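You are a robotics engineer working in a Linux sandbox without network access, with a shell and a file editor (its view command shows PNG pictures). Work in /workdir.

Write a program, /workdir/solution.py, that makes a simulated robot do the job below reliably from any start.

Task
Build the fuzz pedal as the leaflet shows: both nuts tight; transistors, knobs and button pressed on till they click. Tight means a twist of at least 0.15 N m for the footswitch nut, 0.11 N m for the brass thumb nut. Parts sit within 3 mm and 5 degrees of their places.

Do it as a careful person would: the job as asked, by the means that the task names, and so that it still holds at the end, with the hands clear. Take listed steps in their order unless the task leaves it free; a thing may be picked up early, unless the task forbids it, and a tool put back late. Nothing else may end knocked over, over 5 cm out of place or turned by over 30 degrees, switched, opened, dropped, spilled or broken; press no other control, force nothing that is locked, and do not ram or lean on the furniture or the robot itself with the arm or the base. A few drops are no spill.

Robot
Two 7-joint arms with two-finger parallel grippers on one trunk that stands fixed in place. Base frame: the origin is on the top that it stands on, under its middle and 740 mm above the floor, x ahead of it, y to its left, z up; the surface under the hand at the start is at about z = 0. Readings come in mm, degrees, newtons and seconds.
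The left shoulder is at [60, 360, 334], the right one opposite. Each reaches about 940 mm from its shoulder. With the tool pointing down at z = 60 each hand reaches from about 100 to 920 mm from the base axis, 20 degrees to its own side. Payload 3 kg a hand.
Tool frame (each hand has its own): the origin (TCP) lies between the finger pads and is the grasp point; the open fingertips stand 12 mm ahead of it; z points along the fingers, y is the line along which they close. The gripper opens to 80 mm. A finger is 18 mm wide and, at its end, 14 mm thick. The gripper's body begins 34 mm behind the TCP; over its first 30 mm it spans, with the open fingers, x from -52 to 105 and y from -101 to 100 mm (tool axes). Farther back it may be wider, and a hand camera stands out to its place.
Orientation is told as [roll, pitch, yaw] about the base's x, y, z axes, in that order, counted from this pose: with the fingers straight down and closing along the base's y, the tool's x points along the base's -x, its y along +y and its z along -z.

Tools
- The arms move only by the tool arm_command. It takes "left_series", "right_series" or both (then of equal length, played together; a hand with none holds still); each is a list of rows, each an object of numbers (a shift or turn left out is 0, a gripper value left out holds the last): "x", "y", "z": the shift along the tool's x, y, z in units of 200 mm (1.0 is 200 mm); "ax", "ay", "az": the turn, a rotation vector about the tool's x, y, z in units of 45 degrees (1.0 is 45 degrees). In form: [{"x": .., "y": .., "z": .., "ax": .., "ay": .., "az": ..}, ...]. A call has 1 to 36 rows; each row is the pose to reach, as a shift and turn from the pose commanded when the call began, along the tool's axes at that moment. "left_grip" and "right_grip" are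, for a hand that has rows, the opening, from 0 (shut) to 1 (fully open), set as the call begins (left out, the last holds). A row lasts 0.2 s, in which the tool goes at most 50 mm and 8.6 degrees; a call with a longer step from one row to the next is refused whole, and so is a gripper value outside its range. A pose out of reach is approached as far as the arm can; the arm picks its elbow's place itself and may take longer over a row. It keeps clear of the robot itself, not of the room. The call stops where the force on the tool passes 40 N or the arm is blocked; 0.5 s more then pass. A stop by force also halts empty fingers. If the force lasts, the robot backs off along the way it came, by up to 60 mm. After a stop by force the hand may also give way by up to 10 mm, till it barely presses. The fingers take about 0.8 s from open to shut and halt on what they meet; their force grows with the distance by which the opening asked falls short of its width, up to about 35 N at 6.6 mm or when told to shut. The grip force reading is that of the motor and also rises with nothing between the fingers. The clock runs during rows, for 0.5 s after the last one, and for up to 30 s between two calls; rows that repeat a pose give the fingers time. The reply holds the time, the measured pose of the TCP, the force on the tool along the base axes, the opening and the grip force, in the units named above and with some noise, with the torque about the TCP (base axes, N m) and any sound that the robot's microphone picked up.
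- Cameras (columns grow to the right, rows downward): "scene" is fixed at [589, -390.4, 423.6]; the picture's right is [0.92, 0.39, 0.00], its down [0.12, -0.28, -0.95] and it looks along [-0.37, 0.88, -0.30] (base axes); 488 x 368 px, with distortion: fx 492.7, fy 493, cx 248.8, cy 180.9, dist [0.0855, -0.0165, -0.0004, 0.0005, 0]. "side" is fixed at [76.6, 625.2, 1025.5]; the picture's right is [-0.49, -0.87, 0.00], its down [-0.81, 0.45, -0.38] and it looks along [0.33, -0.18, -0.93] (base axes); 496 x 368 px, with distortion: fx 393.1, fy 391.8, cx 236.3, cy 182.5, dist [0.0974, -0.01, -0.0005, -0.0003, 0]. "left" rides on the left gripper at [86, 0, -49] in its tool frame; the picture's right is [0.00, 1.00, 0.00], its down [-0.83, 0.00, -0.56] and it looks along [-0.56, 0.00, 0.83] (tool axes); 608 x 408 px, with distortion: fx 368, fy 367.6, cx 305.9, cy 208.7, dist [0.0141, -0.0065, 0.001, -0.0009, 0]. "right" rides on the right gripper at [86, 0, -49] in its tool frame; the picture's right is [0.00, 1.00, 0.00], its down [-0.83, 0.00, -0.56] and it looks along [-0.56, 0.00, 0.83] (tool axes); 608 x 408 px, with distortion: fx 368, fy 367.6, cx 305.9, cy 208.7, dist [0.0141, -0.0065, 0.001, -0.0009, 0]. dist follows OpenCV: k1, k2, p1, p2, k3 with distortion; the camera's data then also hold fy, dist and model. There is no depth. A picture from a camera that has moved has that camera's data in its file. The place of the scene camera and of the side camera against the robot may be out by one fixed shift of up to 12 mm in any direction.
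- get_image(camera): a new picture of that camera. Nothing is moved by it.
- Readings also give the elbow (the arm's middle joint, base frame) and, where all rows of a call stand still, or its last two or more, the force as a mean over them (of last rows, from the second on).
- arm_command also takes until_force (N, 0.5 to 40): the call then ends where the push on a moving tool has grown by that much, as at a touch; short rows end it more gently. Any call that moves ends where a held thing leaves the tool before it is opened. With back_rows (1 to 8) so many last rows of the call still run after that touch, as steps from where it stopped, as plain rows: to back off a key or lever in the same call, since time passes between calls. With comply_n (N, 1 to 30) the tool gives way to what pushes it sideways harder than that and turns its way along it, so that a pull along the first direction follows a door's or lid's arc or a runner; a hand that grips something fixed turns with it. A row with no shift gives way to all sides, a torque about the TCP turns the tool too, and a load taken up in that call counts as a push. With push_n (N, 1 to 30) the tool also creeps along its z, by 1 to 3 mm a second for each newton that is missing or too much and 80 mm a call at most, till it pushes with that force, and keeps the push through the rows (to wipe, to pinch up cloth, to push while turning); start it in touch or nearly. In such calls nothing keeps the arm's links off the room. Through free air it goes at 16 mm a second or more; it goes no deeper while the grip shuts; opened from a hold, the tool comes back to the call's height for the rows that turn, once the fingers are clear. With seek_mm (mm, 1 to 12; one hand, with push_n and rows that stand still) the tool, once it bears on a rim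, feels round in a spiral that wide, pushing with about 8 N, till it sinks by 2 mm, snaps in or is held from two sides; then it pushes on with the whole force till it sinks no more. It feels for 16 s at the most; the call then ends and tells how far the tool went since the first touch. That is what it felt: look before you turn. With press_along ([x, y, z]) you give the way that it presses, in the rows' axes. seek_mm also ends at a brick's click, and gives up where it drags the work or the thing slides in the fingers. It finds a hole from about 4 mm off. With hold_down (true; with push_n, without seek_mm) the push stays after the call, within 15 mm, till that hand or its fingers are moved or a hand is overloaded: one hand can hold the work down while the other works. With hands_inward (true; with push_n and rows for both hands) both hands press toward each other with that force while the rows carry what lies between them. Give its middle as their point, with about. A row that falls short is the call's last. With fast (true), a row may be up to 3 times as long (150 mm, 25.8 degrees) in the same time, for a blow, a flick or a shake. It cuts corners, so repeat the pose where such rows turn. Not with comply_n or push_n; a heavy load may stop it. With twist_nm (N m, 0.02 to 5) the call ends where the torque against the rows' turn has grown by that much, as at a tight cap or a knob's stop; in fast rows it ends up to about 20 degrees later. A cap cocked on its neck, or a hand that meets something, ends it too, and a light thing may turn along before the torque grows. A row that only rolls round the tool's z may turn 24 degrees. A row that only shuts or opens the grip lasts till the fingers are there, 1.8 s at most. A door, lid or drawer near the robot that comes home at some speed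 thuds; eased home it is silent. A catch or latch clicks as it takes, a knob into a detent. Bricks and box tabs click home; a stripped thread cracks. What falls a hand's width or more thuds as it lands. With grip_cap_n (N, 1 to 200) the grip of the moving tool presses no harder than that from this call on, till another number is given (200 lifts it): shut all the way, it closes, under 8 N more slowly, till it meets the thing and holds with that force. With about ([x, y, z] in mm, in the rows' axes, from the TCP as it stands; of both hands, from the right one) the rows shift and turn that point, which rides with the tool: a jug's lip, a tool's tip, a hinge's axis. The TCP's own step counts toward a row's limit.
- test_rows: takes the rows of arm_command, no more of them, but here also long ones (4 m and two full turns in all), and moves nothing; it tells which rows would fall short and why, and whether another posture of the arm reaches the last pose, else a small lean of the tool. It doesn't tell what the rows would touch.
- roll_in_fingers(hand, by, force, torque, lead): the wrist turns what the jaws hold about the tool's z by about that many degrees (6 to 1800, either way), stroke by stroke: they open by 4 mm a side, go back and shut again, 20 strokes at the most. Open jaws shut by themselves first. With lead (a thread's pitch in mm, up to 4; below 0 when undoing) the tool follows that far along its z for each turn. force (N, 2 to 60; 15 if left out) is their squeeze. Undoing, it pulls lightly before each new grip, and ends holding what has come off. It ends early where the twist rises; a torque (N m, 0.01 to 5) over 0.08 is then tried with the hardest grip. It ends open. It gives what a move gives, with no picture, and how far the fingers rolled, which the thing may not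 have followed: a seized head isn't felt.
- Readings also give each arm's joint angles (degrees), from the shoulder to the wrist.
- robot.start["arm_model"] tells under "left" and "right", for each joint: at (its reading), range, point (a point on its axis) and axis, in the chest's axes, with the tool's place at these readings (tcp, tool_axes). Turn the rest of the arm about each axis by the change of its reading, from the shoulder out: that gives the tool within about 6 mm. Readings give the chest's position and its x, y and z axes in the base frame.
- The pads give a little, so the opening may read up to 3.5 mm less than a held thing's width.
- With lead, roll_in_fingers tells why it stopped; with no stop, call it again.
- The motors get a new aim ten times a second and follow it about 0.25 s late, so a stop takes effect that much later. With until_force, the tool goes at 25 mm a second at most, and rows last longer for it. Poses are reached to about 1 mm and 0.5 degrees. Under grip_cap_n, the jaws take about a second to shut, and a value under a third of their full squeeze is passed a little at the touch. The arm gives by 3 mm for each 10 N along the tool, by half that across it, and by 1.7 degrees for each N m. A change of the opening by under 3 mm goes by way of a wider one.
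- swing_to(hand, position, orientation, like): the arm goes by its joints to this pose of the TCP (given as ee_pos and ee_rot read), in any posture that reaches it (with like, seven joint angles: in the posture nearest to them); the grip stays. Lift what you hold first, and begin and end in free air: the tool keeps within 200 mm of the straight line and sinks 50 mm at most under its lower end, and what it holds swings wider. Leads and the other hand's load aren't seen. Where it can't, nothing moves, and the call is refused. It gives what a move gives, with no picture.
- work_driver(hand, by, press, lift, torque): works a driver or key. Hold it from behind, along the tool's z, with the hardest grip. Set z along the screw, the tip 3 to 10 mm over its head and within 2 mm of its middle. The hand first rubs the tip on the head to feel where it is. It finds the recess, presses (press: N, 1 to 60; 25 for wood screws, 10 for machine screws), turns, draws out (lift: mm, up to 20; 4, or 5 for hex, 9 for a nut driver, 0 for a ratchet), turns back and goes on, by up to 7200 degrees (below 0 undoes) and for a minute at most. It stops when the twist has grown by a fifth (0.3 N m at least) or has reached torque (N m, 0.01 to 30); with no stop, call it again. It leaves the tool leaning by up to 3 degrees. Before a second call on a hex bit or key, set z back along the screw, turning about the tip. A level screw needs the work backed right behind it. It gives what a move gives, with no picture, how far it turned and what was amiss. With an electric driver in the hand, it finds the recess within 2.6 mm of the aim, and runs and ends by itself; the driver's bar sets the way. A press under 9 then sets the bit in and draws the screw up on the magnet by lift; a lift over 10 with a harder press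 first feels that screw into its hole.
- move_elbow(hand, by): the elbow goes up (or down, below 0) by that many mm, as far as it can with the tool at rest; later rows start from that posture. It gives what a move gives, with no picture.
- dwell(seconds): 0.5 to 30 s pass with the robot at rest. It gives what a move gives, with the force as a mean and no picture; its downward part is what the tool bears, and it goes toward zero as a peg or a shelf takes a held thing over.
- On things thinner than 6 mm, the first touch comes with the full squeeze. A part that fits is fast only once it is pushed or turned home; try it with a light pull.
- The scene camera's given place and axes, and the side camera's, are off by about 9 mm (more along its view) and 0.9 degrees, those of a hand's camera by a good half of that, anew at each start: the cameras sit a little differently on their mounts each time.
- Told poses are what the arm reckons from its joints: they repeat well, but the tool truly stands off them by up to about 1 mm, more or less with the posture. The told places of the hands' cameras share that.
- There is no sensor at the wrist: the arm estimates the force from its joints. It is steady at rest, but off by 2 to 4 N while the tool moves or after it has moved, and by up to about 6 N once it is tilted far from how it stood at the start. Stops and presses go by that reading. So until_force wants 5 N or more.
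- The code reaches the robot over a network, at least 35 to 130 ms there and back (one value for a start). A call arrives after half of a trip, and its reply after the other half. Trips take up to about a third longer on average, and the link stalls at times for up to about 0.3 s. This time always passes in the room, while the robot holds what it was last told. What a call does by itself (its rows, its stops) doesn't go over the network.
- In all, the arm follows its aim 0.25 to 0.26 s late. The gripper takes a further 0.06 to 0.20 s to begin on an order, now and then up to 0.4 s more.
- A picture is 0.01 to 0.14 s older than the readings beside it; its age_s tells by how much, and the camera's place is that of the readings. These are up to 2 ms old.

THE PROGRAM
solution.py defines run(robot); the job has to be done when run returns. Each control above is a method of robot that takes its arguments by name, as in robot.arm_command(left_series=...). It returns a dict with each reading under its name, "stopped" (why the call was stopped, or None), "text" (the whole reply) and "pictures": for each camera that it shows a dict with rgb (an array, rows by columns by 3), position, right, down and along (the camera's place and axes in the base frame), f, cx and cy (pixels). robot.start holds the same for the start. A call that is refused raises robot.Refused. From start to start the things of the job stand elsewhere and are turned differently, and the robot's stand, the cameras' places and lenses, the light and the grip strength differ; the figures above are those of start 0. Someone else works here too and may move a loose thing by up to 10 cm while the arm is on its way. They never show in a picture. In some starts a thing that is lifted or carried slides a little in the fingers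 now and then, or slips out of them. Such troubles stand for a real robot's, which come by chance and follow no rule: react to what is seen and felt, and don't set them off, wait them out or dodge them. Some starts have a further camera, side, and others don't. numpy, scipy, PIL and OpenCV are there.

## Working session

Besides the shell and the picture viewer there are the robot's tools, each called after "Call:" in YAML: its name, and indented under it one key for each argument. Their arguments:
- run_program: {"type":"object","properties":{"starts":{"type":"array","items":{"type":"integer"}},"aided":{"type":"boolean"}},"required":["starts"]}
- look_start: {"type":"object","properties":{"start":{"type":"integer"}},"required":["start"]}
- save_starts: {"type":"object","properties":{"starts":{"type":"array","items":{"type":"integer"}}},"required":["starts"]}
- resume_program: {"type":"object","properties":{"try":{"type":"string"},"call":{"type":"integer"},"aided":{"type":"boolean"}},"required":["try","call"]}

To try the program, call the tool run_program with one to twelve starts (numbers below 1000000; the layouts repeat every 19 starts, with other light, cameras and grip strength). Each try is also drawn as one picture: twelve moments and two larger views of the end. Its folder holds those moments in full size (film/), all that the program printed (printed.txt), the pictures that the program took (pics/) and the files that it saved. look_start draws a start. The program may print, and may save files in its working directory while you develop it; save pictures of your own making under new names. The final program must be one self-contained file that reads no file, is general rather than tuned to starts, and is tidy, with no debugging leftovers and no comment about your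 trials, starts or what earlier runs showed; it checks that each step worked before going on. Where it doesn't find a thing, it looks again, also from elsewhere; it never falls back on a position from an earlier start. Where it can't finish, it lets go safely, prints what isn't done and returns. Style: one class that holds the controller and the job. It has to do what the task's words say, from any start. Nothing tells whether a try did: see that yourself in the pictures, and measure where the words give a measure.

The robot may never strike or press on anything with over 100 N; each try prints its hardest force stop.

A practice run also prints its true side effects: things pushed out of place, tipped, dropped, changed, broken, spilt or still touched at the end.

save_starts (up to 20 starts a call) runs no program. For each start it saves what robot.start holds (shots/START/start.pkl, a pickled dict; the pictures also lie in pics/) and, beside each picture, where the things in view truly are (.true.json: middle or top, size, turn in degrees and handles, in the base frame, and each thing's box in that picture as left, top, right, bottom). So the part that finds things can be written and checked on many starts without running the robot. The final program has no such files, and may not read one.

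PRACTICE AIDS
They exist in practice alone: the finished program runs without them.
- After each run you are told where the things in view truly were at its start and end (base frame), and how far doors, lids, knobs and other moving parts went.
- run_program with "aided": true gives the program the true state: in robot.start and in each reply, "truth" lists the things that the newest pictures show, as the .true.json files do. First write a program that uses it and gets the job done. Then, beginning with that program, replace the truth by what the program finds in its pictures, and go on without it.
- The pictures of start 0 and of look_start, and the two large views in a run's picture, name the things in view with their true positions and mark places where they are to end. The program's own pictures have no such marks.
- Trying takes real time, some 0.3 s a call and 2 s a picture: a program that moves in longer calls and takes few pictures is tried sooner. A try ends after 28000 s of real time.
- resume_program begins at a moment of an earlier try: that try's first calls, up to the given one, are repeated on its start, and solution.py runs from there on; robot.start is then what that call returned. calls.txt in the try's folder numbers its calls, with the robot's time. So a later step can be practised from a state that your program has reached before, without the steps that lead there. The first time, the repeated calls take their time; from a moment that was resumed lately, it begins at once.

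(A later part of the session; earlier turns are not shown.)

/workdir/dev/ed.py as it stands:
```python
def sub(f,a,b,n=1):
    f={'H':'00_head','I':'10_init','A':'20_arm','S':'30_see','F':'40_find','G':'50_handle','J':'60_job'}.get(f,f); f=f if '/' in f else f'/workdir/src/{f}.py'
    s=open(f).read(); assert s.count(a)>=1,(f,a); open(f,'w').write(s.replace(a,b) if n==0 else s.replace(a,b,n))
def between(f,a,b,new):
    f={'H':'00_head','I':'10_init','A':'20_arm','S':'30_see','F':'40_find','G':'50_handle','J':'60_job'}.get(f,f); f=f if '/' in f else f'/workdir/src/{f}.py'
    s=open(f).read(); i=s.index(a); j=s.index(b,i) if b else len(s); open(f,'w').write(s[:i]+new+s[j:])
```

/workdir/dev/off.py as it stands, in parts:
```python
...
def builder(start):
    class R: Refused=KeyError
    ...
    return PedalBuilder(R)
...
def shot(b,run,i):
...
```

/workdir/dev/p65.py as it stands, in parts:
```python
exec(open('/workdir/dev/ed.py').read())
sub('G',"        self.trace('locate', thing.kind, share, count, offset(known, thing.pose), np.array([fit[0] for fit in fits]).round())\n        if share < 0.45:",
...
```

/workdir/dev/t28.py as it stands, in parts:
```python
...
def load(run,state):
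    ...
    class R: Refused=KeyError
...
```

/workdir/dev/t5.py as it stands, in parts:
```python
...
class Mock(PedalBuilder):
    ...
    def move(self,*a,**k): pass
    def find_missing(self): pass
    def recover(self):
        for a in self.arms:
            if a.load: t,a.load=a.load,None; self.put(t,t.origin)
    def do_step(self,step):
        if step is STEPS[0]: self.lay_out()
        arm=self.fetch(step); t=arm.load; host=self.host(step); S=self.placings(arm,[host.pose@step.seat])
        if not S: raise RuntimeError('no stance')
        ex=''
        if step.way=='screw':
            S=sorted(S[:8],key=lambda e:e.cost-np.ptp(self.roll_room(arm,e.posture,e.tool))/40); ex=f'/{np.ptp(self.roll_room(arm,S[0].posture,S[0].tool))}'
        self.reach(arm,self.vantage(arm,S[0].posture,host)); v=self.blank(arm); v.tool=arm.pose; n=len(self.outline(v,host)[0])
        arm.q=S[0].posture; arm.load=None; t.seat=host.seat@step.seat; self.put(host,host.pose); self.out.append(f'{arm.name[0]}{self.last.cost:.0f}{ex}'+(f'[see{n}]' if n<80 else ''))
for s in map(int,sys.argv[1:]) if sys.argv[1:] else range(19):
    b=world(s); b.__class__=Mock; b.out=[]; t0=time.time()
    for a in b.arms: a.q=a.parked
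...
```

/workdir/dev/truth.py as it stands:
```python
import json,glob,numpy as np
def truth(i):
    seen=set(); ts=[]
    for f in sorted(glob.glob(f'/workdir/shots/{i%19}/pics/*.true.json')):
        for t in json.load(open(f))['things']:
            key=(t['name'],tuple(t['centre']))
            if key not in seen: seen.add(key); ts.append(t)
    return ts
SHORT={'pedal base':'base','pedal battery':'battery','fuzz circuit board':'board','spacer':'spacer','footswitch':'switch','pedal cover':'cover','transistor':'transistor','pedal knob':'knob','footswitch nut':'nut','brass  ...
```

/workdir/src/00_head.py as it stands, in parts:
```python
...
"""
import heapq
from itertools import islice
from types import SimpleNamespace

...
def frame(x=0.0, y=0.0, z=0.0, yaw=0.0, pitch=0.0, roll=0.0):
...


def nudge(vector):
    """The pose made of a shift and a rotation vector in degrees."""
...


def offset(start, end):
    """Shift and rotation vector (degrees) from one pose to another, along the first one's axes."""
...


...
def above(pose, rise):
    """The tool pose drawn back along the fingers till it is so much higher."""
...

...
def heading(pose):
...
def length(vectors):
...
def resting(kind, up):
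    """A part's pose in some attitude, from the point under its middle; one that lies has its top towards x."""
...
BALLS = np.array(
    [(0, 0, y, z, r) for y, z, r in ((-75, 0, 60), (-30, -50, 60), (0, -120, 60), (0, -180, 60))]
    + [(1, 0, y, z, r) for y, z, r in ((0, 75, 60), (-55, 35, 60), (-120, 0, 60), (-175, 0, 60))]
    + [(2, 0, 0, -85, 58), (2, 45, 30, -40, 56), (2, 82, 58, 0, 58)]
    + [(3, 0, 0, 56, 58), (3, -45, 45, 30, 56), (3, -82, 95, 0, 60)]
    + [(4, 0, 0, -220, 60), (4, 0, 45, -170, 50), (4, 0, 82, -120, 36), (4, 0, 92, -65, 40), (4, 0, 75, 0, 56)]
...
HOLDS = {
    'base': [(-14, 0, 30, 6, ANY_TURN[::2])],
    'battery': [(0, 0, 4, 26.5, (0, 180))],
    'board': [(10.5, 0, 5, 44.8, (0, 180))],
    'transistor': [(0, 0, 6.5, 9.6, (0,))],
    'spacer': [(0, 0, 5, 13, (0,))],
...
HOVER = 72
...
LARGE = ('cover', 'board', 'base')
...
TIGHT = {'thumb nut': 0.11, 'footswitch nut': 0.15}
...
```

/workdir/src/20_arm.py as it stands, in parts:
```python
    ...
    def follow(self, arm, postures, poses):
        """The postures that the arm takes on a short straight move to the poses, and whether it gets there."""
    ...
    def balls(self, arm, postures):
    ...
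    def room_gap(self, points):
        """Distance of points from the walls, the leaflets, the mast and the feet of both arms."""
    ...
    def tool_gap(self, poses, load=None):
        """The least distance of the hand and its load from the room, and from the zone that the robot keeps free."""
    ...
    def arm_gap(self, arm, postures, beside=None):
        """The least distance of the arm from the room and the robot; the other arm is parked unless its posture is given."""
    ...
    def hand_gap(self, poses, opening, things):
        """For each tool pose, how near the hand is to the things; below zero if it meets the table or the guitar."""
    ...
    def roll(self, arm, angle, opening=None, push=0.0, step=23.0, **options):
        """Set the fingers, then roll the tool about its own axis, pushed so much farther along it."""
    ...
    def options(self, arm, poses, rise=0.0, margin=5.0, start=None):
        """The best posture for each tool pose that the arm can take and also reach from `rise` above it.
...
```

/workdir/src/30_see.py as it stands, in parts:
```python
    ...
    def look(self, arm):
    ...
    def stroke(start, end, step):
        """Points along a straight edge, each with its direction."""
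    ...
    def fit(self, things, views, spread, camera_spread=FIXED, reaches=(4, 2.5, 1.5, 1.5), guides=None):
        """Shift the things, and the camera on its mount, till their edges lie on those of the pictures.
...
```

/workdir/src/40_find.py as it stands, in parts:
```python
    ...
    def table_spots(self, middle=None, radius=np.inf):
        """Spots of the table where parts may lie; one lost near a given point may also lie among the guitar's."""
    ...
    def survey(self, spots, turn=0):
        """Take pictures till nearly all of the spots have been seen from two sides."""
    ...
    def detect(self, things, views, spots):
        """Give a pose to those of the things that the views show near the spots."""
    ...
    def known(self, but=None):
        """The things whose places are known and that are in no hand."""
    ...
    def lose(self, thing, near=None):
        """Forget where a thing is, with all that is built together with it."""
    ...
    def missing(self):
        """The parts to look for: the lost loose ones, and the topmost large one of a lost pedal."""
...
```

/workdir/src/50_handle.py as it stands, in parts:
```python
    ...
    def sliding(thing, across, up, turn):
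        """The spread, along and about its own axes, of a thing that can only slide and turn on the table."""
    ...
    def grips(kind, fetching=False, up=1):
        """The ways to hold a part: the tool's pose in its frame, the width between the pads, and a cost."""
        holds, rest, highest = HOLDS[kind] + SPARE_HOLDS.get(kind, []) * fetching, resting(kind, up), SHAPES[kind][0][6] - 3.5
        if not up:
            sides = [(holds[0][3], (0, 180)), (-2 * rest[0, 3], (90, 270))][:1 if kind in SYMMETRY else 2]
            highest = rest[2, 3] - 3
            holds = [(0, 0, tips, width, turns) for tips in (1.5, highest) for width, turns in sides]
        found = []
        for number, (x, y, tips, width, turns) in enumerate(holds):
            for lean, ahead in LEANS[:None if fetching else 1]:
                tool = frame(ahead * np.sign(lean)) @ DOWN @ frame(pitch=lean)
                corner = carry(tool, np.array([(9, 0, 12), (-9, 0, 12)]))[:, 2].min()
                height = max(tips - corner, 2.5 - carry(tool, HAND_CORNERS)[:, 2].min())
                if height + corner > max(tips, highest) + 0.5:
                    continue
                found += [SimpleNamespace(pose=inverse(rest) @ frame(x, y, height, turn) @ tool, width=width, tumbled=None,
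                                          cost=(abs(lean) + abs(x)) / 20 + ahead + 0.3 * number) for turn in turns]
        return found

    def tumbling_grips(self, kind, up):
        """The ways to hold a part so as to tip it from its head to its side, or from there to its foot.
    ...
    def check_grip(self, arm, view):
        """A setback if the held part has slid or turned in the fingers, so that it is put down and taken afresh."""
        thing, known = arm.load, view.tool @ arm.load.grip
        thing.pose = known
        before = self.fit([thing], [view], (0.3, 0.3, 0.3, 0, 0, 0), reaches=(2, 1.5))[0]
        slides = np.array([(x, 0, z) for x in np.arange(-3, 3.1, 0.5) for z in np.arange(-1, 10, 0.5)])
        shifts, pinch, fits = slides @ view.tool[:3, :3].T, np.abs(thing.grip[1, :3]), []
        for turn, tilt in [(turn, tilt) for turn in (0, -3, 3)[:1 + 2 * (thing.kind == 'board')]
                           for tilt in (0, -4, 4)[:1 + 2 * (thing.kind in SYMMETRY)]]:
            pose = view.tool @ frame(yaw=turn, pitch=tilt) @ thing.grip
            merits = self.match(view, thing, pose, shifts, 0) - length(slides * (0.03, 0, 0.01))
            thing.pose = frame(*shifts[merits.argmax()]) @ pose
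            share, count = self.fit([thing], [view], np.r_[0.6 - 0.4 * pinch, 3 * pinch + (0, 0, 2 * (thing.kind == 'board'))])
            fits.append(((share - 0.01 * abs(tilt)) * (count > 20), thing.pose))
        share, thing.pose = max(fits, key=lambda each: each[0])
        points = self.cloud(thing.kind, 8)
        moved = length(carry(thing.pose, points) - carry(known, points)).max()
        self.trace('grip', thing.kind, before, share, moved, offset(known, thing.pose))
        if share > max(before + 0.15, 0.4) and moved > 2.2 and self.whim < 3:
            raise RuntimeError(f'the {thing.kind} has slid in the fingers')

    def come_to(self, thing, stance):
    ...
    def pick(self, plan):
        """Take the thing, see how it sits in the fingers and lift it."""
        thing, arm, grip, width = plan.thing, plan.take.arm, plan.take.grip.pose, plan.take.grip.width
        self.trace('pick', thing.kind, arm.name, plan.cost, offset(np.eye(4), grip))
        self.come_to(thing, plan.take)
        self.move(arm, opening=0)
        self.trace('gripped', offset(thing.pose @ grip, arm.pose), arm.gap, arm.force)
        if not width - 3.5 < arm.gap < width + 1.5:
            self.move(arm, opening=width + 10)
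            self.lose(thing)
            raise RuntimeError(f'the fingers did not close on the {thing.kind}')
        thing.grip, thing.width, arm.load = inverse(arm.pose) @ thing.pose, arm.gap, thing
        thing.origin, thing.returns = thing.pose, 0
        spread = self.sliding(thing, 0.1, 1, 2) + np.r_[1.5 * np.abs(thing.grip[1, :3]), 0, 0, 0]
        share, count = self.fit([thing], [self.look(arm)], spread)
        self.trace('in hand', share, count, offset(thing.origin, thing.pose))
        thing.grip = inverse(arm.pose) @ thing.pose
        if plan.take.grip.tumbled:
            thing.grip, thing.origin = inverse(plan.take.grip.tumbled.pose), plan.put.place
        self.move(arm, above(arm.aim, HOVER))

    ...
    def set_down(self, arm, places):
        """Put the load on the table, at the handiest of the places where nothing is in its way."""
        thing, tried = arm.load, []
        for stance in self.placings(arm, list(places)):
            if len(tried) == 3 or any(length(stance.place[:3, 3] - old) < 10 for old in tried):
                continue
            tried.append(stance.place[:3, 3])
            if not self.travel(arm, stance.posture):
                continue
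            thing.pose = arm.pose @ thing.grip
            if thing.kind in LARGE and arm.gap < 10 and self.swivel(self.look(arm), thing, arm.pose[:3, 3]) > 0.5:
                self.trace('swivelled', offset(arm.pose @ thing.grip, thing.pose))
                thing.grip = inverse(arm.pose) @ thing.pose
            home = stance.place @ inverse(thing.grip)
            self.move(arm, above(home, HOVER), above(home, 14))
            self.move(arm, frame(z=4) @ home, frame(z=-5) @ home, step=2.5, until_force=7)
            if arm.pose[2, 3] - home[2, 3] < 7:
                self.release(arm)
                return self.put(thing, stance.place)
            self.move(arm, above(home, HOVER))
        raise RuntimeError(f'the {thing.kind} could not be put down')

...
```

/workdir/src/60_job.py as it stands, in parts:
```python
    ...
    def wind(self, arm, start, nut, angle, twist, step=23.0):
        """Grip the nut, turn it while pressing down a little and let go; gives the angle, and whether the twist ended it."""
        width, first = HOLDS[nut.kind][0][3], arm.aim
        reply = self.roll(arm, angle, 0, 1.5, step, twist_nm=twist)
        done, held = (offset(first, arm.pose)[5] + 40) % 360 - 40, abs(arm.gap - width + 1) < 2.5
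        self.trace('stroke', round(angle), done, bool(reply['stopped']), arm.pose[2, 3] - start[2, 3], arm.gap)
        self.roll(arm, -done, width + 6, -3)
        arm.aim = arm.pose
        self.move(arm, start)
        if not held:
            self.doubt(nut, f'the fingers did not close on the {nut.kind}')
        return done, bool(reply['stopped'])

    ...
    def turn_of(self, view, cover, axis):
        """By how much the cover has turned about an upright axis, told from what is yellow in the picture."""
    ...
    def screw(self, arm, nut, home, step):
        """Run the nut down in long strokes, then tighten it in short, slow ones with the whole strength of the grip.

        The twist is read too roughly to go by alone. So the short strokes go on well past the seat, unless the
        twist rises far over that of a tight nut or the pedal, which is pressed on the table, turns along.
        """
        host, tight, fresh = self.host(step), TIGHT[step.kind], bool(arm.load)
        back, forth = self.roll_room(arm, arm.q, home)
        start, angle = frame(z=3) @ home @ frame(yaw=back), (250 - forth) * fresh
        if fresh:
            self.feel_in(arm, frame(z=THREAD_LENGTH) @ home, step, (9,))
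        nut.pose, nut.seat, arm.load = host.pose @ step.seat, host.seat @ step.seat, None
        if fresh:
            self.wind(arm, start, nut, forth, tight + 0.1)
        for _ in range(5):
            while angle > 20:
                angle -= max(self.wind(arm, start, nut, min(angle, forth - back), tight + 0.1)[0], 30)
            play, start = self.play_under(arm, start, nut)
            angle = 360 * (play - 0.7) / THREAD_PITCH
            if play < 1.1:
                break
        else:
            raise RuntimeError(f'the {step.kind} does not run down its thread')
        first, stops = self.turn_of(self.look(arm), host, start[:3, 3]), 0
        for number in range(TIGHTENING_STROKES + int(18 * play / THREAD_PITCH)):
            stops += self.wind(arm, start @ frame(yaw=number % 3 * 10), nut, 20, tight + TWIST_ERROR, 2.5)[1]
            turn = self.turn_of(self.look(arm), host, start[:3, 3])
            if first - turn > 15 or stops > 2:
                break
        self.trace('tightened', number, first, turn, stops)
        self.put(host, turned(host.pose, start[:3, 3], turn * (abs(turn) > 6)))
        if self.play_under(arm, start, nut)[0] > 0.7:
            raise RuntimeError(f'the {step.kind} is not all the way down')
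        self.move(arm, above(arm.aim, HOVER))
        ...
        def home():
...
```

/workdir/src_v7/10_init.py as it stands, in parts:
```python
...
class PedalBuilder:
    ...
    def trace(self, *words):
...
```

```bash
cd /workdir && grep -n "" runs/063_start168/trace.txt | sed -n '/STEP footswitch nut/,/STEP knob/p' | grep -v "along\|\] turn\|stroke 20 \|swing ended" | cut -c1-200 | head -120
```

```text
416:[944s #595 p155] ==== STEP footswitch nut
417:[944s #595 p155] pick footswitch nut right 2.94 [  0.    0.   14.5   0.  180.    0. ]
418:[951s #598 p156] locate footswitch nut 0.69 134 [-0.1   0.93 -0.01 -0.   -0.   -0.  ] [52. 52.]
419:[953s #600 p157] locate footswitch nut 0.68 136 [ 0.33 -0.43  0.34  0.   -0.   -0.  ] [87.]
420:[956s #602 p157] gripped [ 0.19  0.23 -0.18 -0.2  -0.1   0.1 ] 22.60 [-1.3  1.9 -0.8]
421:[956s #603 p157]     true in hand [ 0.1  0.4 -0.5] tilt 1 yaw -71
422:[956s #603 p158] in hand 0.62 98 [-0.    0.45  0.13 -0.   -0.   -0.  ]
423:[960s #606 p158]     true in hand [0.6 0.3 0.6] tilt 1 yaw -72
424:[960s #606 p159] locate cover 0.94 223 [ 1.59 -2.03 -0.45  0.    0.    0.85] [ 29. 143.]
425:[960s #606 p159] grip footswitch nut 0.70 0.70 0.10 [ 0.03  0.02 -0.03 -0.   -0.3  -0.  ]
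426:[962s #608 p159]     true in hand [0.5 0.3 0.4] tilt 1 yaw -72
427:[962s #608 p160] locate cover 0.82 160 [-0.03  0.05 -0.53 -0.    0.    0.03] [237.]
428:[962s #608 p160] grip footswitch nut 0.67 0.67 0.07 [-0.    0.03 -0.02 -0.    0.19 -0.  ]
429:[963s #609 p160] over [  0.06   0.27 -23.38   0.    -0.     0.14]
430:[966s #610 p160] down 9 [-0.33 -0.21 -1.08  0.   -0.    0.14] [-0.4  1.3 -0.6]
431:[968s #611 p160] stroke 120 119.90 False 3.18 22.60
432:[978s #614 p160] stroke 130 130.34 False -0.32 23.00
433:[993s #623 p160] play 4.90 [ 9.18 -4.72]
434:[996s #624 p160] stroke 260 259.94 False -0.90 22.80
435:[1004s #627 p160] stroke 260 260.64 False -0.80 23.00
436:[1013s #630 p160] stroke 260 260.54 False -0.40 22.80
437:[1021s #633 p160] stroke 260 260.84 False -1.10 22.60
438:[1029s #636 p160] stroke 260 261.04 False -1.20 23.00
439:[1037s #639 p160] stroke 209 209.64 False -1.10 22.60
440:[1053s #648 p160] play 0.90 [ 6.5 -3.4]
612:[1418s #876 p217] SETBACK the fingers did not close on the footswitch nut
613:[1431s #885 p220] survey 3 ['r', 'r', 'l'] [ 0  0  4 84]
614:[1431s #885 p220] found footswitch nut 0.74 [211.02  26.46  48.47] -0.00 1
615:[1431s #885 p220] pick footswitch nut right 5.96 [  0.    0.   14.5   0.  180.    0. ]
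616:[1449s #889 p221] locate footswitch nut 0.74 131 [ 0.33  0.21  0.01 -0.   -0.   -0.  ] [53. 53.  8.  4. 13.  9.  3.  5.]
617:[1451s #891 p222] locate footswitch nut 0.61 136 [ 0.42 -0.09  0.45 -0.   -0.    0.  ] [103.]
618:[1454s #893 p222] gripped [ 0.23 -0.47 -0.27  0.1  -0.1   0.  ] 22.60 [ 1.4  0.5 -0.5]
619:[1454s #894 p222]     true in hand [ 0.5 -0.5  0.1] tilt 0 yaw -13
620:[1454s #894 p223] in hand 0.66 98 [ 0.   -0.16  0.41  0.   -0.    0.  ]
621:[1456s #895 p223]   > arm_command {} stopped in row 3 (right hand): the held thing left the tool; the commanded pose is now the measured one | 
622:[1456s #895 p223] SETBACK the footswitch nut slipped out of the fingers
623:[1463s #901 p226] survey 3 ['r', 'r', 'r'] [ 0  0 27 63]
626:[1524s #933 p240] survey 14 ['r', 'r', 'r', 'r', 'r', 'r', 'r', 'r', 'r', 'r', 'l', 'l', 'l', 'l'] [  3  17 121 207 195  74  18   1]
627:[1524s #933 p240] found footswitch nut 0.44 [ 483.48 -253.01   11.6 ] -90.08 0
628:[1524s #933 p240] pick footswitch nut left 6.52 [-9.    0.    4.2  69.28 69.28 69.28]
629:[1541s #936 p241] locate footswitch nut 0.75 137 [-0.01  5.02  0.03 -0.63  0.    0.  ] [ 43. -15. -18. -25. -18.  61. -19. -24.]
630:[1543s #938 p242] locate footswitch nut 0.39 137 [ 0.01  0.05 -0.11  0.13 -0.    0.  ] [80.]
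631:[1546s #940 p242] gripped [ 0.3   0.06 -0.49  0.   -0.2   0.01] 0.00 [0.6 0.6 1. ]
632:[1547s #941 p242] SETBACK the fingers did not close on the footswitch nut
633:[1553s #947 p244] survey 2 ['l', 'l'] [ 0  0 35]
634:[1553s #947 p244] found footswitch nut 0.43 [ 482.52 -253.4    11.6 ] -90.09 0
635:[1553s #947 p244] pick footswitch nut left 7.74 [-11.19   0.     4.2   76.87  55.85  55.85]
636:[1558s #949 p245] locate footswitch nut 0.48 136 [ 0.01 -4.5   8.91 -0.08 -0.   -0.  ] [ 11. -15. -27. -19. -13.  19.  -2. -22.]
637:[1560s #951 p246] locate footswitch nut 0.11 85 [-0.01  0.07  0.7   0.08 -0.   -0.  ] [-1.]
638:[1560s #951 p246] SETBACK the footswitch nut is not where it was
639:[1566s #957 p248] survey 2 ['l', 'l'] [ 0  0 33]
641:[1638s #1001 p264] survey 16 ['l', 'l', 'l', 'l', 'l', 'l', 'l', 'l', 'r', 'r', 'r', 'r', 'l', 'r', 'l', 'l'] [  3  20  42 160 159 144  86  16   6]
643:[1708s #1039 p280] survey 16 ['l', 'l', 'l', 'l', 'l', 'l', 'l', 'l', 'l', 'l', 'r', 'r', 'r', 'r', 'r', 'r'] [  1   6  56 190 226 128  29]
644:[1708s #1039 p280] found footswitch nut 0.74 [204.52  -2.68  48.47] -0.00 1
645:[1708s #1039 p280] pick footswitch nut right 4.69 [  0.    0.   14.5   0.  180.    0. ]
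647:[1724s #1041 p281] locate footswitch nut 0.69 136 [-0.08  0.57  0.03 -0.   -0.    0.  ] [47. 48. 19. 17.  1. 14.  7. 12.]
648:[1726s #1043 p282] locate footswitch nut 0.60 136 [ 0.85  0.19  0.45 -0.   -0.   -0.  ] [80.]
649:[1730s #1045 p282] gripped [ 0.04 -0.2  -0.45 -0.1   0.   -0.1 ] 22.30 [-1.   0.1  2.7]
650:[1730s #1046 p282]     true in hand [ 0.9 -0.2  0.1] tilt 0 yaw 79
651:[1730s #1046 p283] in hand 0.61 97 [-0.    0.11 -0.06  0.   -0.    0.  ]
652:[1738s #1049 p283]     true in hand [-0.3 -0.4  4.2] tilt 31 yaw 73
653:[1738s #1049 p284] locate cover 0.04 274 [11.49 -3.14  0.01 -0.   -0.    3.1 ] [-75. -70.]
654:[1738s #1049 p284] SETBACK the cover is not where it was
655:[1740s #1050 p284]   > swing_to {'hand': 'right', 'position': [204.32530318803762, -3.371670892592112, 135.95809320207377], 'orientation': [0.10000000003415294, 3.0170996152737437e-09, -149.901178
657:[1740s #1050 p284] SETBACK the footswitch nut slipped out of the fingers
658:[1752s #1061 p289] survey 5 ['r', 'r', 'r', 'r', 'l'] [ 0  0  4 20 40 53]
659:[1752s #1061 p289] found cover 0.76 [285.94  54.22   6.  ] -18.73 1
660:[1752s #1061 p289] found footswitch nut 0.65 [226.76  73.35  56.  ] -18.73 1
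662:[1771s #1065 p290] locate cover 0.93 201 [-0.59  0.69 -0.54 -0.   -0.    0.21] [126. 126.]
663:[1773s #1067 p291] locate cover 0.80 117 [ 0.06  0.13 -0.55 -0.   -0.    0.09] [192.]
664:[1774s #1069 p291] over [ -0.31   0.33 -22.65  -0.    -0.1   -0.02]
665:[1792s #1076 p291] play -0.20 [ 4.15 -4.65]
785:[2030s #1233 p331] tightened 38 -1 -3 0
786:[2042s #1240 p331] play 0.10 [ 5.4 -3.7]
787:[2043s #1241 p331] saved 1241
788:[2043s #1241 p331] ==== STEP knob
```

```bash
cd /workdir && sed -n 120,179p src/20_arm.py; cat > dev/t43.py <<'E'
exec(open('/workdir/dev/t28.py').read().split("if __name__")[0])
b=load('063_start170','313'); wall,leaf=b.wall,b.leaflet; print(wall,leaf[:3,3])
for i in (90,92,94,96):
    v=shot(b,'063_start170',i); arm=v.arm; th=[t for t in b.things if t.kind=='cover'][0]
    print(i,arm.pose[:3,3],arm.pose[:3,2],arm.pose[:3,0],th.pose[:3,3],heading(th.pose))
    tool=th.pose@nudge([0,0,34.98,0,-140,0]) if i<96 else th.pose@nudge([0,0,34.35,0,-160,0])
    print(' tool',tool[:3,3],'toolgap',b.tool_gap(tool[None]),[(o.kind,b.hand_gap([tool],66,[o])[0].round(1)) for o in b.known() if b.hand_gap([tool],66,[o])[0]<15])
    for c,_,p in b.options(arm,[tool],HOVER): 
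        q=b.follow(arm,p,tool)[0]; g=b.room_gap(b.balls(arm,q))[0]-BALLS[:,4]; print(' ',round(c,1),np.degrees(q).round(),b.arm_gap(arm,q),[(int(k),g[k].round()) for k in np.argsort(g)[:6]])
E
python3 dev/t43.py; python3 dev/show.py 063_start170 2 1 0 90 92 94 96
```

```text
        gaps = self.room_gap(carry(poses, hand[:, 1:4])) - hand[:, 4]
        gaps[:, -1] += 10
        gaps = [gaps] + [length(marks[..., :2] - arm.shoulder[:2] * (1.07, 0.983)) - KEEP_OFF[:, 3] + 2 for arm in self.arms]
        if load:
            gaps.append(self.room_gap(carry(poses @ load.grip, self.cloud(load.kind, 25))) + 8)
        return np.hstack(gaps).min(1)

    def arm_gap(self, arm, postures, beside=None):
        """The least distance of the arm from the room and the robot; the other arm is parked unless its posture is given."""
        postures = np.atleast_2d(postures)
        balls, radius = self.balls(arm, postures), BALLS[:, 4]
        other, limb = self.other(arm), (BALLS[:, 0] > 0) & (BALLS[:, 0] < 7)
        gap = (np.minimum(self.room_gap(balls[:, limb]), balls[:, limb, 2] - 25) - radius[limb]).min(1)
        folded = np.degrees(postures[:, 3] - 0.3 * postures[:, 4]) + 179
        gap = np.min([gap, self.wall - 60 - balls[:, 0, 1], 5 + 6 * folded], 0)
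        for mine, theirs, sizes in ((OUTER_BALLS, balls[:, INNER_BALLS], radius[INNER_BALLS] + 8),
                                    (slice(4, None), self.balls(other, other.parked if beside is None else beside), radius + 5)):
            own = balls[:, mine]
            square = (own ** 2).sum(2)[:, :, None] + (theirs ** 2).sum(2)[:, None] - 2 * own @ theirs.transpose(0, 2, 1)
            gap = np.minimum(gap, (np.sqrt(square.clip(0)) - radius[mine, None] - sizes).min((1, 2)))
        return np.minimum(gap, self.tool_gap(self.links(arm, postures)[:, 7], arm.load))

    def lowest(self, arm, poses):
        """The height of the lowest point of the hand and its load, at one or more tool poses."""
        points = self.hand_corners(arm.gap)
        if arm.load:
            points = np.vstack([points, carry(arm.load.grip, self.cloud(arm.load.kind, 25))])
        return carry(poses, points)[..., 2].min(-1)

    def cloud(self, kind, step=3.0):
        """Points on a part's edges and sides and, for the cover, on its top."""
        solids = SHAPES[kind] + [rim(x, y, 2 * a, z) for form, x, y, a, _, low, high in SHAPES[kind] if form == 'cylinder'
                                 for z in np.arange(low + 2 * step, high, 2 * step)]
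        if kind == 'cover':
            solids.append(box(0, 0, 140, 20, 43, 43))
        return self.edges(solids, step)[:, :3]

    @staticmethod
    def hand_corners(opening):
        return np.vstack([HAND_CORNERS] + [(x, side * (opening / 2 + 14), 12) for x in (-9, 9) for side in BOTH])

    def hand_gap(self, poses, opening, things):
        """For each tool pose, how near the hand is to the things; below zero if it meets the table or the guitar."""
        poses, half = np.asarray(poses), opening / 2
        _, y, z = np.moveaxis(carry(poses, self.hand_corners(opening)), -1, 0)
        z[:, :-4] -= GUITAR_HEIGHT * (y[:, :-4] < self.wall - WORK_WIDTH - 10)
        gaps = np.where(z.min(1) > 0.8, 100.0, -1.0)
        for thing in things:
            near = (length(thing.pose[:3, 3] - poses[:, :3, 3]) < 300) & (gaps > 0)
            points = carry(thing.pose, self.cloud(thing.kind))
            x, y, z = np.moveaxis((points - poses[near, None, :3, 3]) @ poses[near, :3, :3], -1, 0)
            y = np.abs(y)
            parts = [solid(np.abs(x) - 9, np.abs(y - half - 7) - 7, z - 12), solid(np.abs(x) - 32, y - 102, z + 34),
                     solid(np.abs(x) - 11, np.abs(y - half - 15) - 11, z + 10), solid(np.abs(x - 26) - 78, y - 22, z + 46),
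                     solid(np.hypot(x, y) - 58, z + 110)]
            gaps[near] = np.minimum(gaps[near], np.min(parts, (0, 2)))
        return gaps

    def other(self, arm):
        return self.arms[arm is self.arms[0]]
847.5 [523.  469.5   0. ]
90 [162.8 632.2  63. ] [-0.63 -0.13 -0.76] [-0.75 -0.16  0.64] [139.59 627.21   0.18] 11.952914202738834
 tool [139.59 627.21  35.16] toolgap [102.25] [('cover', np.float64(-3.9))]
  0.8 [[  64.   16.   -3. -155.   43.  133.  -36.]] [63.27] [(3, np.float64(-46.0)), (2, np.float64(14.0)), (1, np.float64(84.0)), (18, np.float64(93.0)), (17, np.float64(101.0)), (32, np.float64(102.0))]
92 [162.1 632.5  62.4] [-0.63 -0.14 -0.76] [-0.75 -0.16  0.65] [138.98 627.64   0.12] 12.003991705358427
 tool [138.98 627.64  35.1 ] toolgap [101.77] [('cover', np.float64(-3.9))]
  0.8 [[  64.   16.   -3. -155.   43.  133.  -36.]] [63.21] [(3, np.float64(-46.0)), (2, np.float64(14.0)), (1, np.float64(84.0)), (18, np.float64(92.0)), (17, np.float64(101.0)), (32, np.float64(102.0))]
94 [161.9 632.8  63.3] [-0.63 -0.14 -0.76] [-0.75 -0.16  0.64] [138.78 627.8    0.19] 11.933227041104175
 tool [138.78 627.8   35.17] toolgap [101.67] [('cover', np.float64(-3.9))]
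  0.8 [[  64.   16.   -3. -155.   43.  133.  -36.]] [63.29] [(3, np.float64(-46.0)), (2, np.float64(14.0)), (1, np.float64(84.0)), (18, np.float64(92.0)), (17, np.float64(101.0)), (32, np.float64(102.0))]
96 [149.5 628.6  63.3] [-0.33 -0.07 -0.94] [-0.92 -0.2   0.34] [138.96 626.98   0.07] 11.97779893679096
 tool [138.96 626.98  34.42] toolgap [107.27] [('cover', np.float64(5.0))]
  2.7 [[ -34.   63.   67. -161.  -79.  128.   53.]] [32.37] [(3, np.float64(-46.0)), (2, np.float64(14.0)), (1, np.float64(84.0)), (32, np.float64(108.0)), (31, np.float64(114.0)), (33, np.float64(119.0))]
```

```bash
cd /workdir && sed -n 441,612p runs/063_start168/trace.txt | grep -v "\] turn" | cut -c1-100 | awk 'NR%2==1{printf "%s | ", $0; next} {print}' | tail -32; python3 - <<'E'
import pickle
for i in (160,170,180,190,200,205,210,215,216,217,220,224,281,284,290):
    d=pickle.load(open(f'/workdir/runs/063_start168/shot_{i:03d}.pkl','rb'))
    print(i,d['pose'][:3,3],[(t['name'][-5:],t['centre'],t['yaw'],t['tilt']) for t in d['truth'] if t['name'] in('pedal cover','footswitch nut')])
E
cat > dev/t44.py <<'E'
exec(open('/workdir/dev/off.py').read())
b=builder(0); b.wall=300
for kind in HOLDS:
  for up in (1,0,-1):
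    if up<1 and kind in LARGE+('battery',): continue
    th=SimpleNamespace(kind=kind,pose=resting(kind,up)); G=b.grips(kind,True,up)
    gaps=np.array([b.hand_gap([th.pose@g.pose],g.width+10,[th])[0] for g in G])
    print(kind,up,len(G),(gaps<1).sum(),[((th.pose@g.pose)[:3,3].round().tolist(),round(np.degrees(np.arccos(-(th.pose@g.pose)[2,2]))),round(x,1)) for g,x in zip(G,gaps.tolist()) if x<1][:7])
E
python3 dev/t44.py
```

```text
[1213s #753 p187]     along -2 true 15.00 -115.00 | [1217s #754 p187] stroke 20 19.94 False -0.60 22.80
[1220s #757 p188]     along -1 true 15.00 -116.00 | [1223s #758 p188] stroke 20 20.44 False -0.60 22.60
[1226s #761 p189]     along -1 true 15.00 -116.00 | [1229s #762 p189] stroke 20 19.54 False -0.70 22.30
[1232s #765 p190]     along -1 true 15.00 -116.00 | [1236s #766 p190] stroke 20 19.94 False -0.70 22.80
[1239s #769 p191]     along -1 true 14.00 -117.00 | [1243s #770 p191] stroke 20 19.94 False -0.60 22.60
[1246s #773 p192]     along -1 true 14.00 -117.00 | [1250s #774 p192] stroke 20 19.64 False -0.40 22.30
[1252s #777 p193]     along -2 true 14.00 -117.00 | [1256s #778 p193] stroke 20 19.84 False -0.90 22.80
[1259s #781 p194]     along -1 true 14.00 -118.00 | [1263s #782 p194] stroke 20 20.34 False -0.80 22.60
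[1266s #785 p195]     along -1 true 14.00 -119.00 | [1270s #786 p195] stroke 20 19.94 False -0.90 22.30
[1273s #789 p196]     along -1 true 14.00 -119.00 | [1277s #790 p196] stroke 20 19.74 False -0.10 22.80
[1280s #793 p197]     along -1 true 13.00 -120.00 | [1284s #794 p197] stroke 20 20.34 False -0.80 22.80
[1287s #797 p198]     along -1 true 13.00 -120.00 | [1290s #798 p198] stroke 20 19.44 False 0.00 22.30
[1293s #801 p199]     along -1 true 14.00 -120.00 | [1297s #802 p199] stroke 20 19.64 False -0.30 22.80
[1300s #805 p200]     along -1 true 13.00 -120.00 | [1304s #806 p200] stroke 20 19.84 False -1.00 22.80
[1307s #809 p201]     along -1 true 13.00 -122.00 | [1310s #810 p201] stroke 20 19.84 False 0.20 22.30
[1314s #813 p202]     along -2 true 13.00 -121.00 | [1317s #814 p202] stroke 20 19.64 False -0.80 22.80
[1320s #817 p203]     along -1 true 13.00 -122.00 | [1324s #818 p203] stroke 20 19.94 False -0.70 22.80
[1327s #821 p204]     along -1 true 12.00 -123.00 | [1330s #822 p204] stroke 20 20.04 False -0.80 22.30
[1333s #825 p205]     along -1 true 13.00 -123.00 | [1337s #826 p205] stroke 20 19.94 False -0.90 22.60
[1340s #829 p206]     along -1 true 13.00 -123.00 | [1344s #830 p206] stroke 20 19.54 False -0.80 22.80
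[1348s #833 p207]     along -1 true 13.00 -123.00 | [1351s #834 p207] stroke 20 20.34 False -0.30 22.30
[1354s #837 p208]     along -2 true 13.00 -123.00 | [1357s #838 p208] stroke 20 19.74 False -0.10 22.60
[1360s #841 p209]     along -2 true 12.00 -124.00 | [1363s #842 p209] stroke 20 20.04 False -0.90 22.80
[1367s #845 p210]     along -1 true 12.00 -124.00 | [1370s #846 p210] stroke 20 20.14 False -0.90 22.30
[1373s #849 p211]     along -2 true 12.00 -124.00 | [1377s #850 p211] stroke 20 19.94 False -0.50 22.30
[1380s #853 p212]     along -2 true 12.00 -125.00 | [1383s #854 p212] stroke 20 19.74 False -0.60 22.80
[1386s #857 p213]     along -1 true 10.00 -127.00 | [1389s #858 p213] stroke 20 20.14 False -0.90 22.30
[1392s #861 p214]     along -1 true 11.00 -126.00 | [1395s #862 p214] stroke 20 19.64 False -0.70 22.30
[1398s #865 p215]     along -1 true 10.00 -127.00 | [1402s #866 p215] stroke 20 19.84 False -0.90 22.60
[1405s #869 p216]     along -1 true 9.00 -129.00 | [1409s #870 p216] stroke 20 19.94 False 0.20 21.60
[1412s #873 p217]     along -1 true 8.00 -129.00 | [1415s #874 p217] stroke 20 18.04 True -1.90 0.00
[1418s #876 p217] SETBACK the fingers did not close on the footswitch nut | 160 [231.6  29.2  89.7] [('cover', [215.0, 89.0, 28.0], 15.0, 0), ('h nut', [231.0, 29.0, 79.0], -87.0, 1)]
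170 [231.6  29.4  64.8] [('cover', [216.0, 89.0, 28.0], 15.0, 0), ('h nut', [231.0, 29.0, 54.0], 143.0, 0)]
180 [231.6  29.7  65.1] [('cover', [216.0, 89.0, 28.0], 15.0, 0), ('h nut', [231.0, 29.0, 54.0], -46.0, 0)]
190 [231.3  29.4  65.4] [('cover', [215.0, 90.0, 28.0], 15.0, 0), ('h nut', [230.0, 29.0, 53.0], -116.0, 0)]
200 [231.3  30.   64.9] [('cover', [215.0, 89.0, 28.0], 13.0, 0), ('h nut', [229.0, 28.0, 53.0], -120.0, 0)]
205 [231.5  29.2  64.2] [('cover', [215.0, 89.0, 28.0], 13.0, 0), ('h nut', [228.0, 28.0, 53.0], -123.0, 0)]
210 [231.   29.   65.3] [('cover', [215.0, 89.0, 28.0], 12.0, 0), ('h nut', [227.0, 28.0, 53.0], -124.0, 0)]
215 [231.5  29.1  65.1] [('cover', [215.0, 90.0, 28.0], 10.0, 0), ('h nut', [225.0, 28.0, 53.0], -127.0, 0)]
216 [231.6  30.4  65.7] [('cover', [214.0, 91.0, 28.0], 9.0, 0), ('h nut', [223.0, 29.0, 53.0], -129.0, 0)]
217 [231.6  29.5  64.8] [('cover', [214.0, 88.0, 28.0], 8.0, 0), ('h nut', [223.0, 26.0, 53.0], -129.0, 0)]
220 [257.5 -11.3 242.8] [('cover', [206.0, 89.0, 28.0], 5.0, 0), ('h nut', [211.0, 26.0, 53.0], -133.0, 0)]
224 [227.7  -8.9 236.4] [('cover', [215.0, 59.0, 28.0], -9.0, 0), ('h nut', [205.0, -3.0, 53.0], -146.0, 0)]
281 [179.  -26.6 135.1] [('cover', [215.0, 59.0, 28.0], -9.0, 0), ('h nut', [205.0, -3.0, 53.0], -146.0, 0)]
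284 [276.1  77.6 135. ] [('cover', [316.0, 56.0, 70.0], -135.0, 31), ('h nut', [276.0, 78.0, 120.0], 88.0, 31)]
290 [238.8  14.6 136. ] [('cover', [286.0, 55.0, 28.0], -109.0, 0), ('h nut', [227.0, 75.0, 53.0], 114.0, 0)]
base 1 308 50 [([-14.0, 0.0, 45.0], 34, -0.1), ([-14.0, 0.0, 45.0], 34, -11.6), ([-14.0, 0.0, 45.0], 34, -0.1), ([-14.0, 0.0, 45.0], 40, -3.2), ([-14.0, 0.0, 45.0], 40, -3.2), ([-10.0, -0.0, 45.0], 34, -9.4), ([-10.0, 0.0, 44.0], 55, -17.3)]
battery 1 88 0 []
board 1 284 52 [([10.0, 14.0, 35.0], 34, 0.4), ([10.0, 14.0, 35.0], 34, 0.4), ([10.0, 14.0, 35.0], 40, 0.5), ([10.0, 14.0, 35.0], 40, 0.5), ([10.0, 14.0, 35.0], 40, 0.8), ([10.0, 14.0, 35.0], 40, 0.8), ([7.0, 12.0, 35.0], 34, 0.1)]
transistor 1 22 0 []
transistor 0 56 0 []
transistor -1 22 0 []
spacer 1 22 0 []
spacer 0 56 0 []
spacer -1 22 0 []
footswitch 1 55 0 []
footswitch 0 40 0 []
footswitch -1 55 0 []
cover 1 132 58 [([-34.0, 0.0, 35.0], 40, -4.0), ([-30.0, 0.0, 34.0], 55, -12.0), ([-27.0, 0.0, 34.0], 55, -12.0), ([-27.0, 0.0, 34.0], 58, -12.2), ([-25.0, 0.0, 34.0], 55, -12.0), ([34.0, 0.0, 35.0], 40, -3.2), ([30.0, 0.0, 34.0], 55, -12.0)]
thumb nut 1 10 0 []
thumb nut 0 80 0 []
thumb nut -1 10 0 []
footswitch nut 1 10 0 []
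footswitch nut 0 88 0 []
footswitch nut -1 10 0 []
knob 1 11 0 []
knob 0 80 0 []
knob -1 11 0 []
button 1 10 0 []
button 0 88 0 []
button -1 10 0 []
```

```bash
cd /workdir && cat > dev/t45.py <<'E'
exec(open('/workdir/dev/off.py').read())
import re
for d in sorted(sum([glob.glob(f'/workdir/runs/{r}*') for r in sys.argv[1:]],[])):
  run=d.split('/')[-1]; L=open(d+'/trace.txt').read()
  for kind,name in (('thumb nut','brass thumb nut'),('footswitch nut','footswitch nut')):
    if f'STEP {kind}\n' not in L: continue
    part=L.split(f'STEP {kind}\n')[1].split('==== STEP')[0].split('SETBACK the fingers did not')[0]; ids=[int(x) for x in re.findall(r'p(\d+)\] turn',part)]
    if not ids: continue
    b=builder(int(d.split('start')[1])); pose=None; E=[];S=[];D=[]
    for i in ids:
        v=shot(b,run,i); nut=[t for t in b.things if t.kind==kind][0]
        if pose is not None: nut.pose=pose
        else: first=nut.pose
        share,count=b.fit([nut],[v],b.sliding(nut,1.5,0.3,0),reaches=(8,5,3,1.5)); pose=nut.pose; pose[2,3]=first[2,3]
        tr=np.array([t['centre'] for t in v.truth if t['name']==name][0]); E.append(pose[:2,3]-tr[:2]); S.append(share); D.append(length(tr[:2]-v.tool[:2,3]))
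    E=np.array(E); print(run,kind,len(ids),'share',np.percentile(S,[0,50]).round(2),count,'err mean',E.mean(0).round(1),'max dev',np.abs(E-E.mean(0)).max(0).round(1),'off hand max',round(max(D),1),flush=True)
E
python3 dev/t45.py 063
```

```text
063_start152 thumb nut 57 share [0.2  0.39] 58 err mean [ 3.  -2.1] max dev [1.9 3.2] off hand max 3.8
063_start152 footswitch nut 55 share [0.52 0.62] 86 err mean [-0.8 -0.4] max dev [1.1 0.7] off hand max 1.9
063_start158 thumb nut 26 share [0.59 0.69] 73 err mean [-1.3  0.1] max dev [0.9 0.8] off hand max 2.9
063_start158 footswitch nut 38 share [0.46 0.65] 79 err mean [-1.4 -1.9] max dev [1.3 1.6] off hand max 1.2
063_start161 thumb nut 55 share [0.47 0.56] 73 err mean [-0.6 -1.2] max dev [1.  1.5] off hand max 4.0
063_start161 footswitch nut 32 share [0.34 0.54] 81 err mean [-0.3 -0.5] max dev [1.1 0.9] off hand max 2.0
063_start162 thumb nut 55 share [0.53 0.65] 73 err mean [ 0.  -1.2] max dev [0.8 1.8] off hand max 2.2
063_start162 footswitch nut 55 share [0.45 0.58] 76 err mean [-0.8  0.3] max dev [1.3 1. ] off hand max 2.6
063_start163 thumb nut 46 share [0.61 0.69] 73 err mean [-0.3 -1.1] max dev [0.7 0.7] off hand max 1.4
063_start163 footswitch nut 57 share [0.35 0.54] 83 err mean [ 0.2 -0.8] max dev [0.9 0.9] off hand max 1.7
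063_start164 thumb nut 59 share [0.18 0.33] 56 err mean [-1.7  2.6] max dev [4.3 2.1] off hand max 2.1
063_start165 thumb nut 53 share [0.5  0.64] 73 err mean [-0.2 -0.8] max dev [0.9 1.3] off hand max 1.6
063_start165 footswitch nut 39 share [0.4  0.56] 86 err mean [ 0.5 -1.3] max dev [0.9 1.2] off hand max 1.5
063_start167 thumb nut 33 share [0.57 0.66] 73 err mean [-0.  -0.3] max dev [0.8 0.9] off hand max 1.8
063_start167 footswitch nut 28 share [0.45 0.56] 79 err mean [ 0.1 -0.9] max dev [1.  0.9] off hand max 1.2
063_start168 thumb nut 55 share [0.54 0.64] 73 err mean [-0.6 -1.7] max dev [0.9 1.2] off hand max 2.2
063_start168 footswitch nut 57 share [0.29 0.57] 65 err mean [-0.8 -0.9] max dev [1.3 0.9] off hand max 9.3
063_start170 thumb nut 53 share [0.52 0.65] 93 err mean [-0.9  0.3] max dev [2.  1.3] off hand max 3.4
063_start170 footswitch nut 32 share [0.47 0.6 ] 79 err mean [0.3 0.1] max dev [0.7 0.5] off hand max 1.8
```

```bash
cd /workdir && python3 - <<'E'
exec(open('dev/ed.py').read())
sub('J','''        """Grip the nut, turn it while pressing down a little and let go; gives the angle, and whether the twist ended it."""
''','''        """Grip the nut, turn it while pressing down a little, let go and go to the next stroke's start.

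        Gives the angle, and whether the twist ended the stroke.
        """
''')
sub('J','self.roll(arm, -done, width + 6, -3)','self.roll(arm, offset(first, start)[5] - done, width + 6, -3)')
sub('J','''        twist rises far over that of a tight nut or the pedal, which is pressed on the table, turns along.
''','''        twist rises far over that of a tight nut or the pedal, which is pressed on the table, turns along.
        They take the nut from changing sides, which keeps the pedal from creeping away under the hand.
''')
sub('J','''        first, stops = self.turn_of(self.look(arm), host, start[:3, 3]), 0
''','''        first, stops = self.turn_of(self.look(arm), host, start[:3, 3]), 0
        sides = range(0, int(np.clip(forth - back - 20, 1, 110)), 35)
''')
sub('J','start @ frame(yaw=number % 3 * 10), nut, 20','start @ frame(yaw=sides[(number + 1) % len(sides)]), nut, 20')
between('F','    def find_missing',None,'''    def find_missing(self):
        """Look for lost parts: round where they were, all over the table, and at last as if no other part were known."""
        if self.things[0].pose is not None and any(thing.kind == self.todo[0].kind in TIGHT for thing in self.missing()):
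            self.lose(self.things[0])
        for radius, turn, afresh in ((135, 0, False), (np.inf, 15, False), (np.inf, 30, True)):
            if self.missing():
                for thing in self.known() * afresh:
                    if thing.kind in HOLDS and thing.pose is not None:
                        self.lose(thing)
                spots = np.unique(np.vstack([self.table_spots(thing.near, radius) for thing in self.missing()]), axis=0)
                views = self.survey(spots, turn)
                self.detect(self.missing() + [thing for thing in self.things if thing.kind not in HOLDS], views, spots)
        if self.missing():
            raise RuntimeError(f'the {self.missing()[0].kind} is nowhere to be seen')
''')
sub('G','''    @staticmethod
    def grips(kind, fetching=False, up=1):''','''    @cache
    def grips(self, kind, fetching=False, up=1):''')
sub('G','''                                          cost=(abs(lean) + abs(x)) / 20 + ahead + 0.3 * number) for turn in turns]
        return found
''','''                                          cost=(abs(lean) + abs(x)) / 20 + ahead + 0.3 * number) for turn in turns]
        part = SimpleNamespace(kind=kind, pose=frame(y=self.wall) @ rest)
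        return [grip for grip in found if self.hand_gap([part.pose @ grip.pose], grip.width + 10, [part])[0] > 0.5]
''')
sub('H','import heapq\n','import heapq\nfrom functools import cache\n')
sub('G','''        if share > max(before + 0.15, 0.4) and moved > 2.2 and self.whim < 3:
''','''        if share > max(before + 0.15, 0.4) and moved > 2.2 and self.whim < 3:
            thing.slide = moved
''')
sub('G','thing.origin, thing.returns = thing.pose, 0','thing.origin, thing.returns, thing.slide = thing.pose, 0, 0.0')
sub('G','''            self.move(arm, above(home, HOVER), above(home, 14))
            self.move(arm, frame(z=4) @ home, frame(z=-5) @ home, step=2.5, until_force=7)
            if arm.pose[2, 3] - home[2, 3] < 7:
''','''            self.move(arm, above(home, HOVER), above(home, 14 + thing.slide))
            self.move(arm, frame(z=4) @ home, frame(z=-5) @ home, step=2.5, until_force=7)
            if arm.pose[2, 3] - home[2, 3] < 7 + thing.slide:
''')
E
python3 --version; cat dev/all5.sh; cat dev/t5.py | head -80
```

```text
Python 3.13.15
cd /workdir; export OMP_NUM_THREADS=1 OPENBLAS_NUM_THREADS=1; echo ${@:-$(seq 0 18)} | xargs -n1 -P2 sh -c 'timeout 280 python3 dev/t5.py $0 > /tmp/m_$0.txt 2>&1'; for s in ${@:-$(seq 0 18)}; do cat /tmp/m_$s.txt; done | python3 -c "
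import sys,re
s=sys.stdin.read(); s=re.sub(r'\s*\n\s+',' | ',s); s=re.sub(r' +',' ',s).replace('[ ','[').replace('. ',' ').replace('.]',']'); s=re.sub(r' lean (\d+) at \[(\S+) \S+ \S+\]',r' L\1',s); s=re.sub(r'\] -?\d+ ',']',s); print(s.replace('| |','|').replace('shift ','').replace('right ','R').replace('left ','L').replace('footswitch','fs').replace('transistor','tr'))"
exec(open('/workdir/dev/off.py').read())
class Mock(PedalBuilder):
    def trace(self,*w):
        if w[0]=='SETBACK': self.out.append(f'\n   SETBACK {w[1]}\n  ')
    def travel(self,arm,goal):
        o=self.other(arm); o.q=o.parked
        p=self.route(arm,goal)
        if p is None: self.out.append('NOWAY'); arm.refused.append(goal); return False
        if arm.load:
            tr=self.links(arm,np.vstack([np.linspace(a,b,12) for a,b in zip(p,p[1:])]))[:,7]
            tilt=np.degrees(np.arccos((tr@arm.load.grip)[:,2,2].min())); z=(tr@arm.load.grip)[:,2,3].max()
            if tilt>15 or z>200: self.out.append(f'(tilt{tilt:.0f} z{z:.0f})')
        arm.q=goal; arm.pose=arm.aim=self.links(arm,goal)[0,7]; return True
    def pick(self,plan):
        t,arm=plan.thing,plan.take.arm; self.put(t,plan.take.place); self.reach(arm,self.vantage(arm,plan.take.posture,t)); arm.q=plan.take.posture
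        t.grip=inverse(plan.take.grip.pose); t.origin=t.pose; arm.load=t; arm.gap=t.width=plan.take.grip.width; self.last=plan
    def set_down(self,arm,places):
        s=self.placings(arm,places)
        if not s: raise RuntimeError('no placing')
        self.reach(arm,s[0].posture); t,arm.load=arm.load,None; g=self.last.take.grip.pose
        self.out.append(f'\n   shift {t.kind} {t.pose[:2,3].round()} {heading(t.pose):.0f} -> {s[0].place[:2,3].round()} {heading(s[0].place):.0f} {arm.name} c{self.last.cost:.0f} lean {np.degrees(np.arccos(-g[2,2])):.0f} at {g[:3,3].round()}\n  '); self.put(t,s[0].place)
    def come_to(self,t,st):
        self.reach(st.arm,self.vantage(st.arm,st.posture,t)); st.arm.q=st.posture; st.arm.aim=st.tool; self.out.append(f'RAKE {t.kind} {st.arm.name} c{st.cost:.0f} {offset(np.eye(4),st.grip.pose).round()} lean {np.degrees(np.arccos(-st.tool[2,2])):.0f}')
    def move(self,*a,**k): pass
    def find_missing(self): pass
    def recover(self):
        for a in self.arms:
            if a.load: t,a.load=a.load,None; self.put(t,t.origin)
    def do_step(self,step):
        if step is STEPS[0]: self.lay_out()
        arm=self.fetch(step); t=arm.load; host=self.host(step); S=self.placings(arm,[host.pose@step.seat])
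        if not S: raise RuntimeError('no stance')
        ex=''
        if step.way=='screw':
            S=sorted(S[:8],key=lambda e:e.cost-np.ptp(self.roll_room(arm,e.posture,e.tool))/40); ex=f'/{np.ptp(self.roll_room(arm,S[0].posture,S[0].tool))}'
        self.reach(arm,self.vantage(arm,S[0].posture,host)); v=self.blank(arm); v.tool=arm.pose; n=len(self.outline(v,host)[0])
        arm.q=S[0].posture; arm.load=None; t.seat=host.seat@step.seat; self.put(host,host.pose); self.out.append(f'{arm.name[0]}{self.last.cost:.0f}{ex}'+(f'[see{n}]' if n<80 else ''))
for s in map(int,sys.argv[1:]) if sys.argv[1:] else range(19):
    b=world(s); b.__class__=Mock; b.out=[]; t0=time.time()
    for a in b.arms: a.q=a.parked
    for step in STEPS:
        if not [t for t in b.things if t.kind==step.kind and t.seat is None]: b.out.append('MISSING'); continue
        for a in b.arms: a.refused.clear()
        ATTEMPTS=2;REPEATS=2
        if b.persist(b.do_step,step):
            t=[t for t in b.things if t.kind==step.kind and t.seat is None][0]; b.out.append(f'FAILED {t.pose[:2,3]}'); t.seat=b.host(step).seat@step.seat; b.put(b.things[0],b.things[0].pose)
    print(s,*b.out,f'({time.time()-t0:.0f}s)',flush=True)
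```

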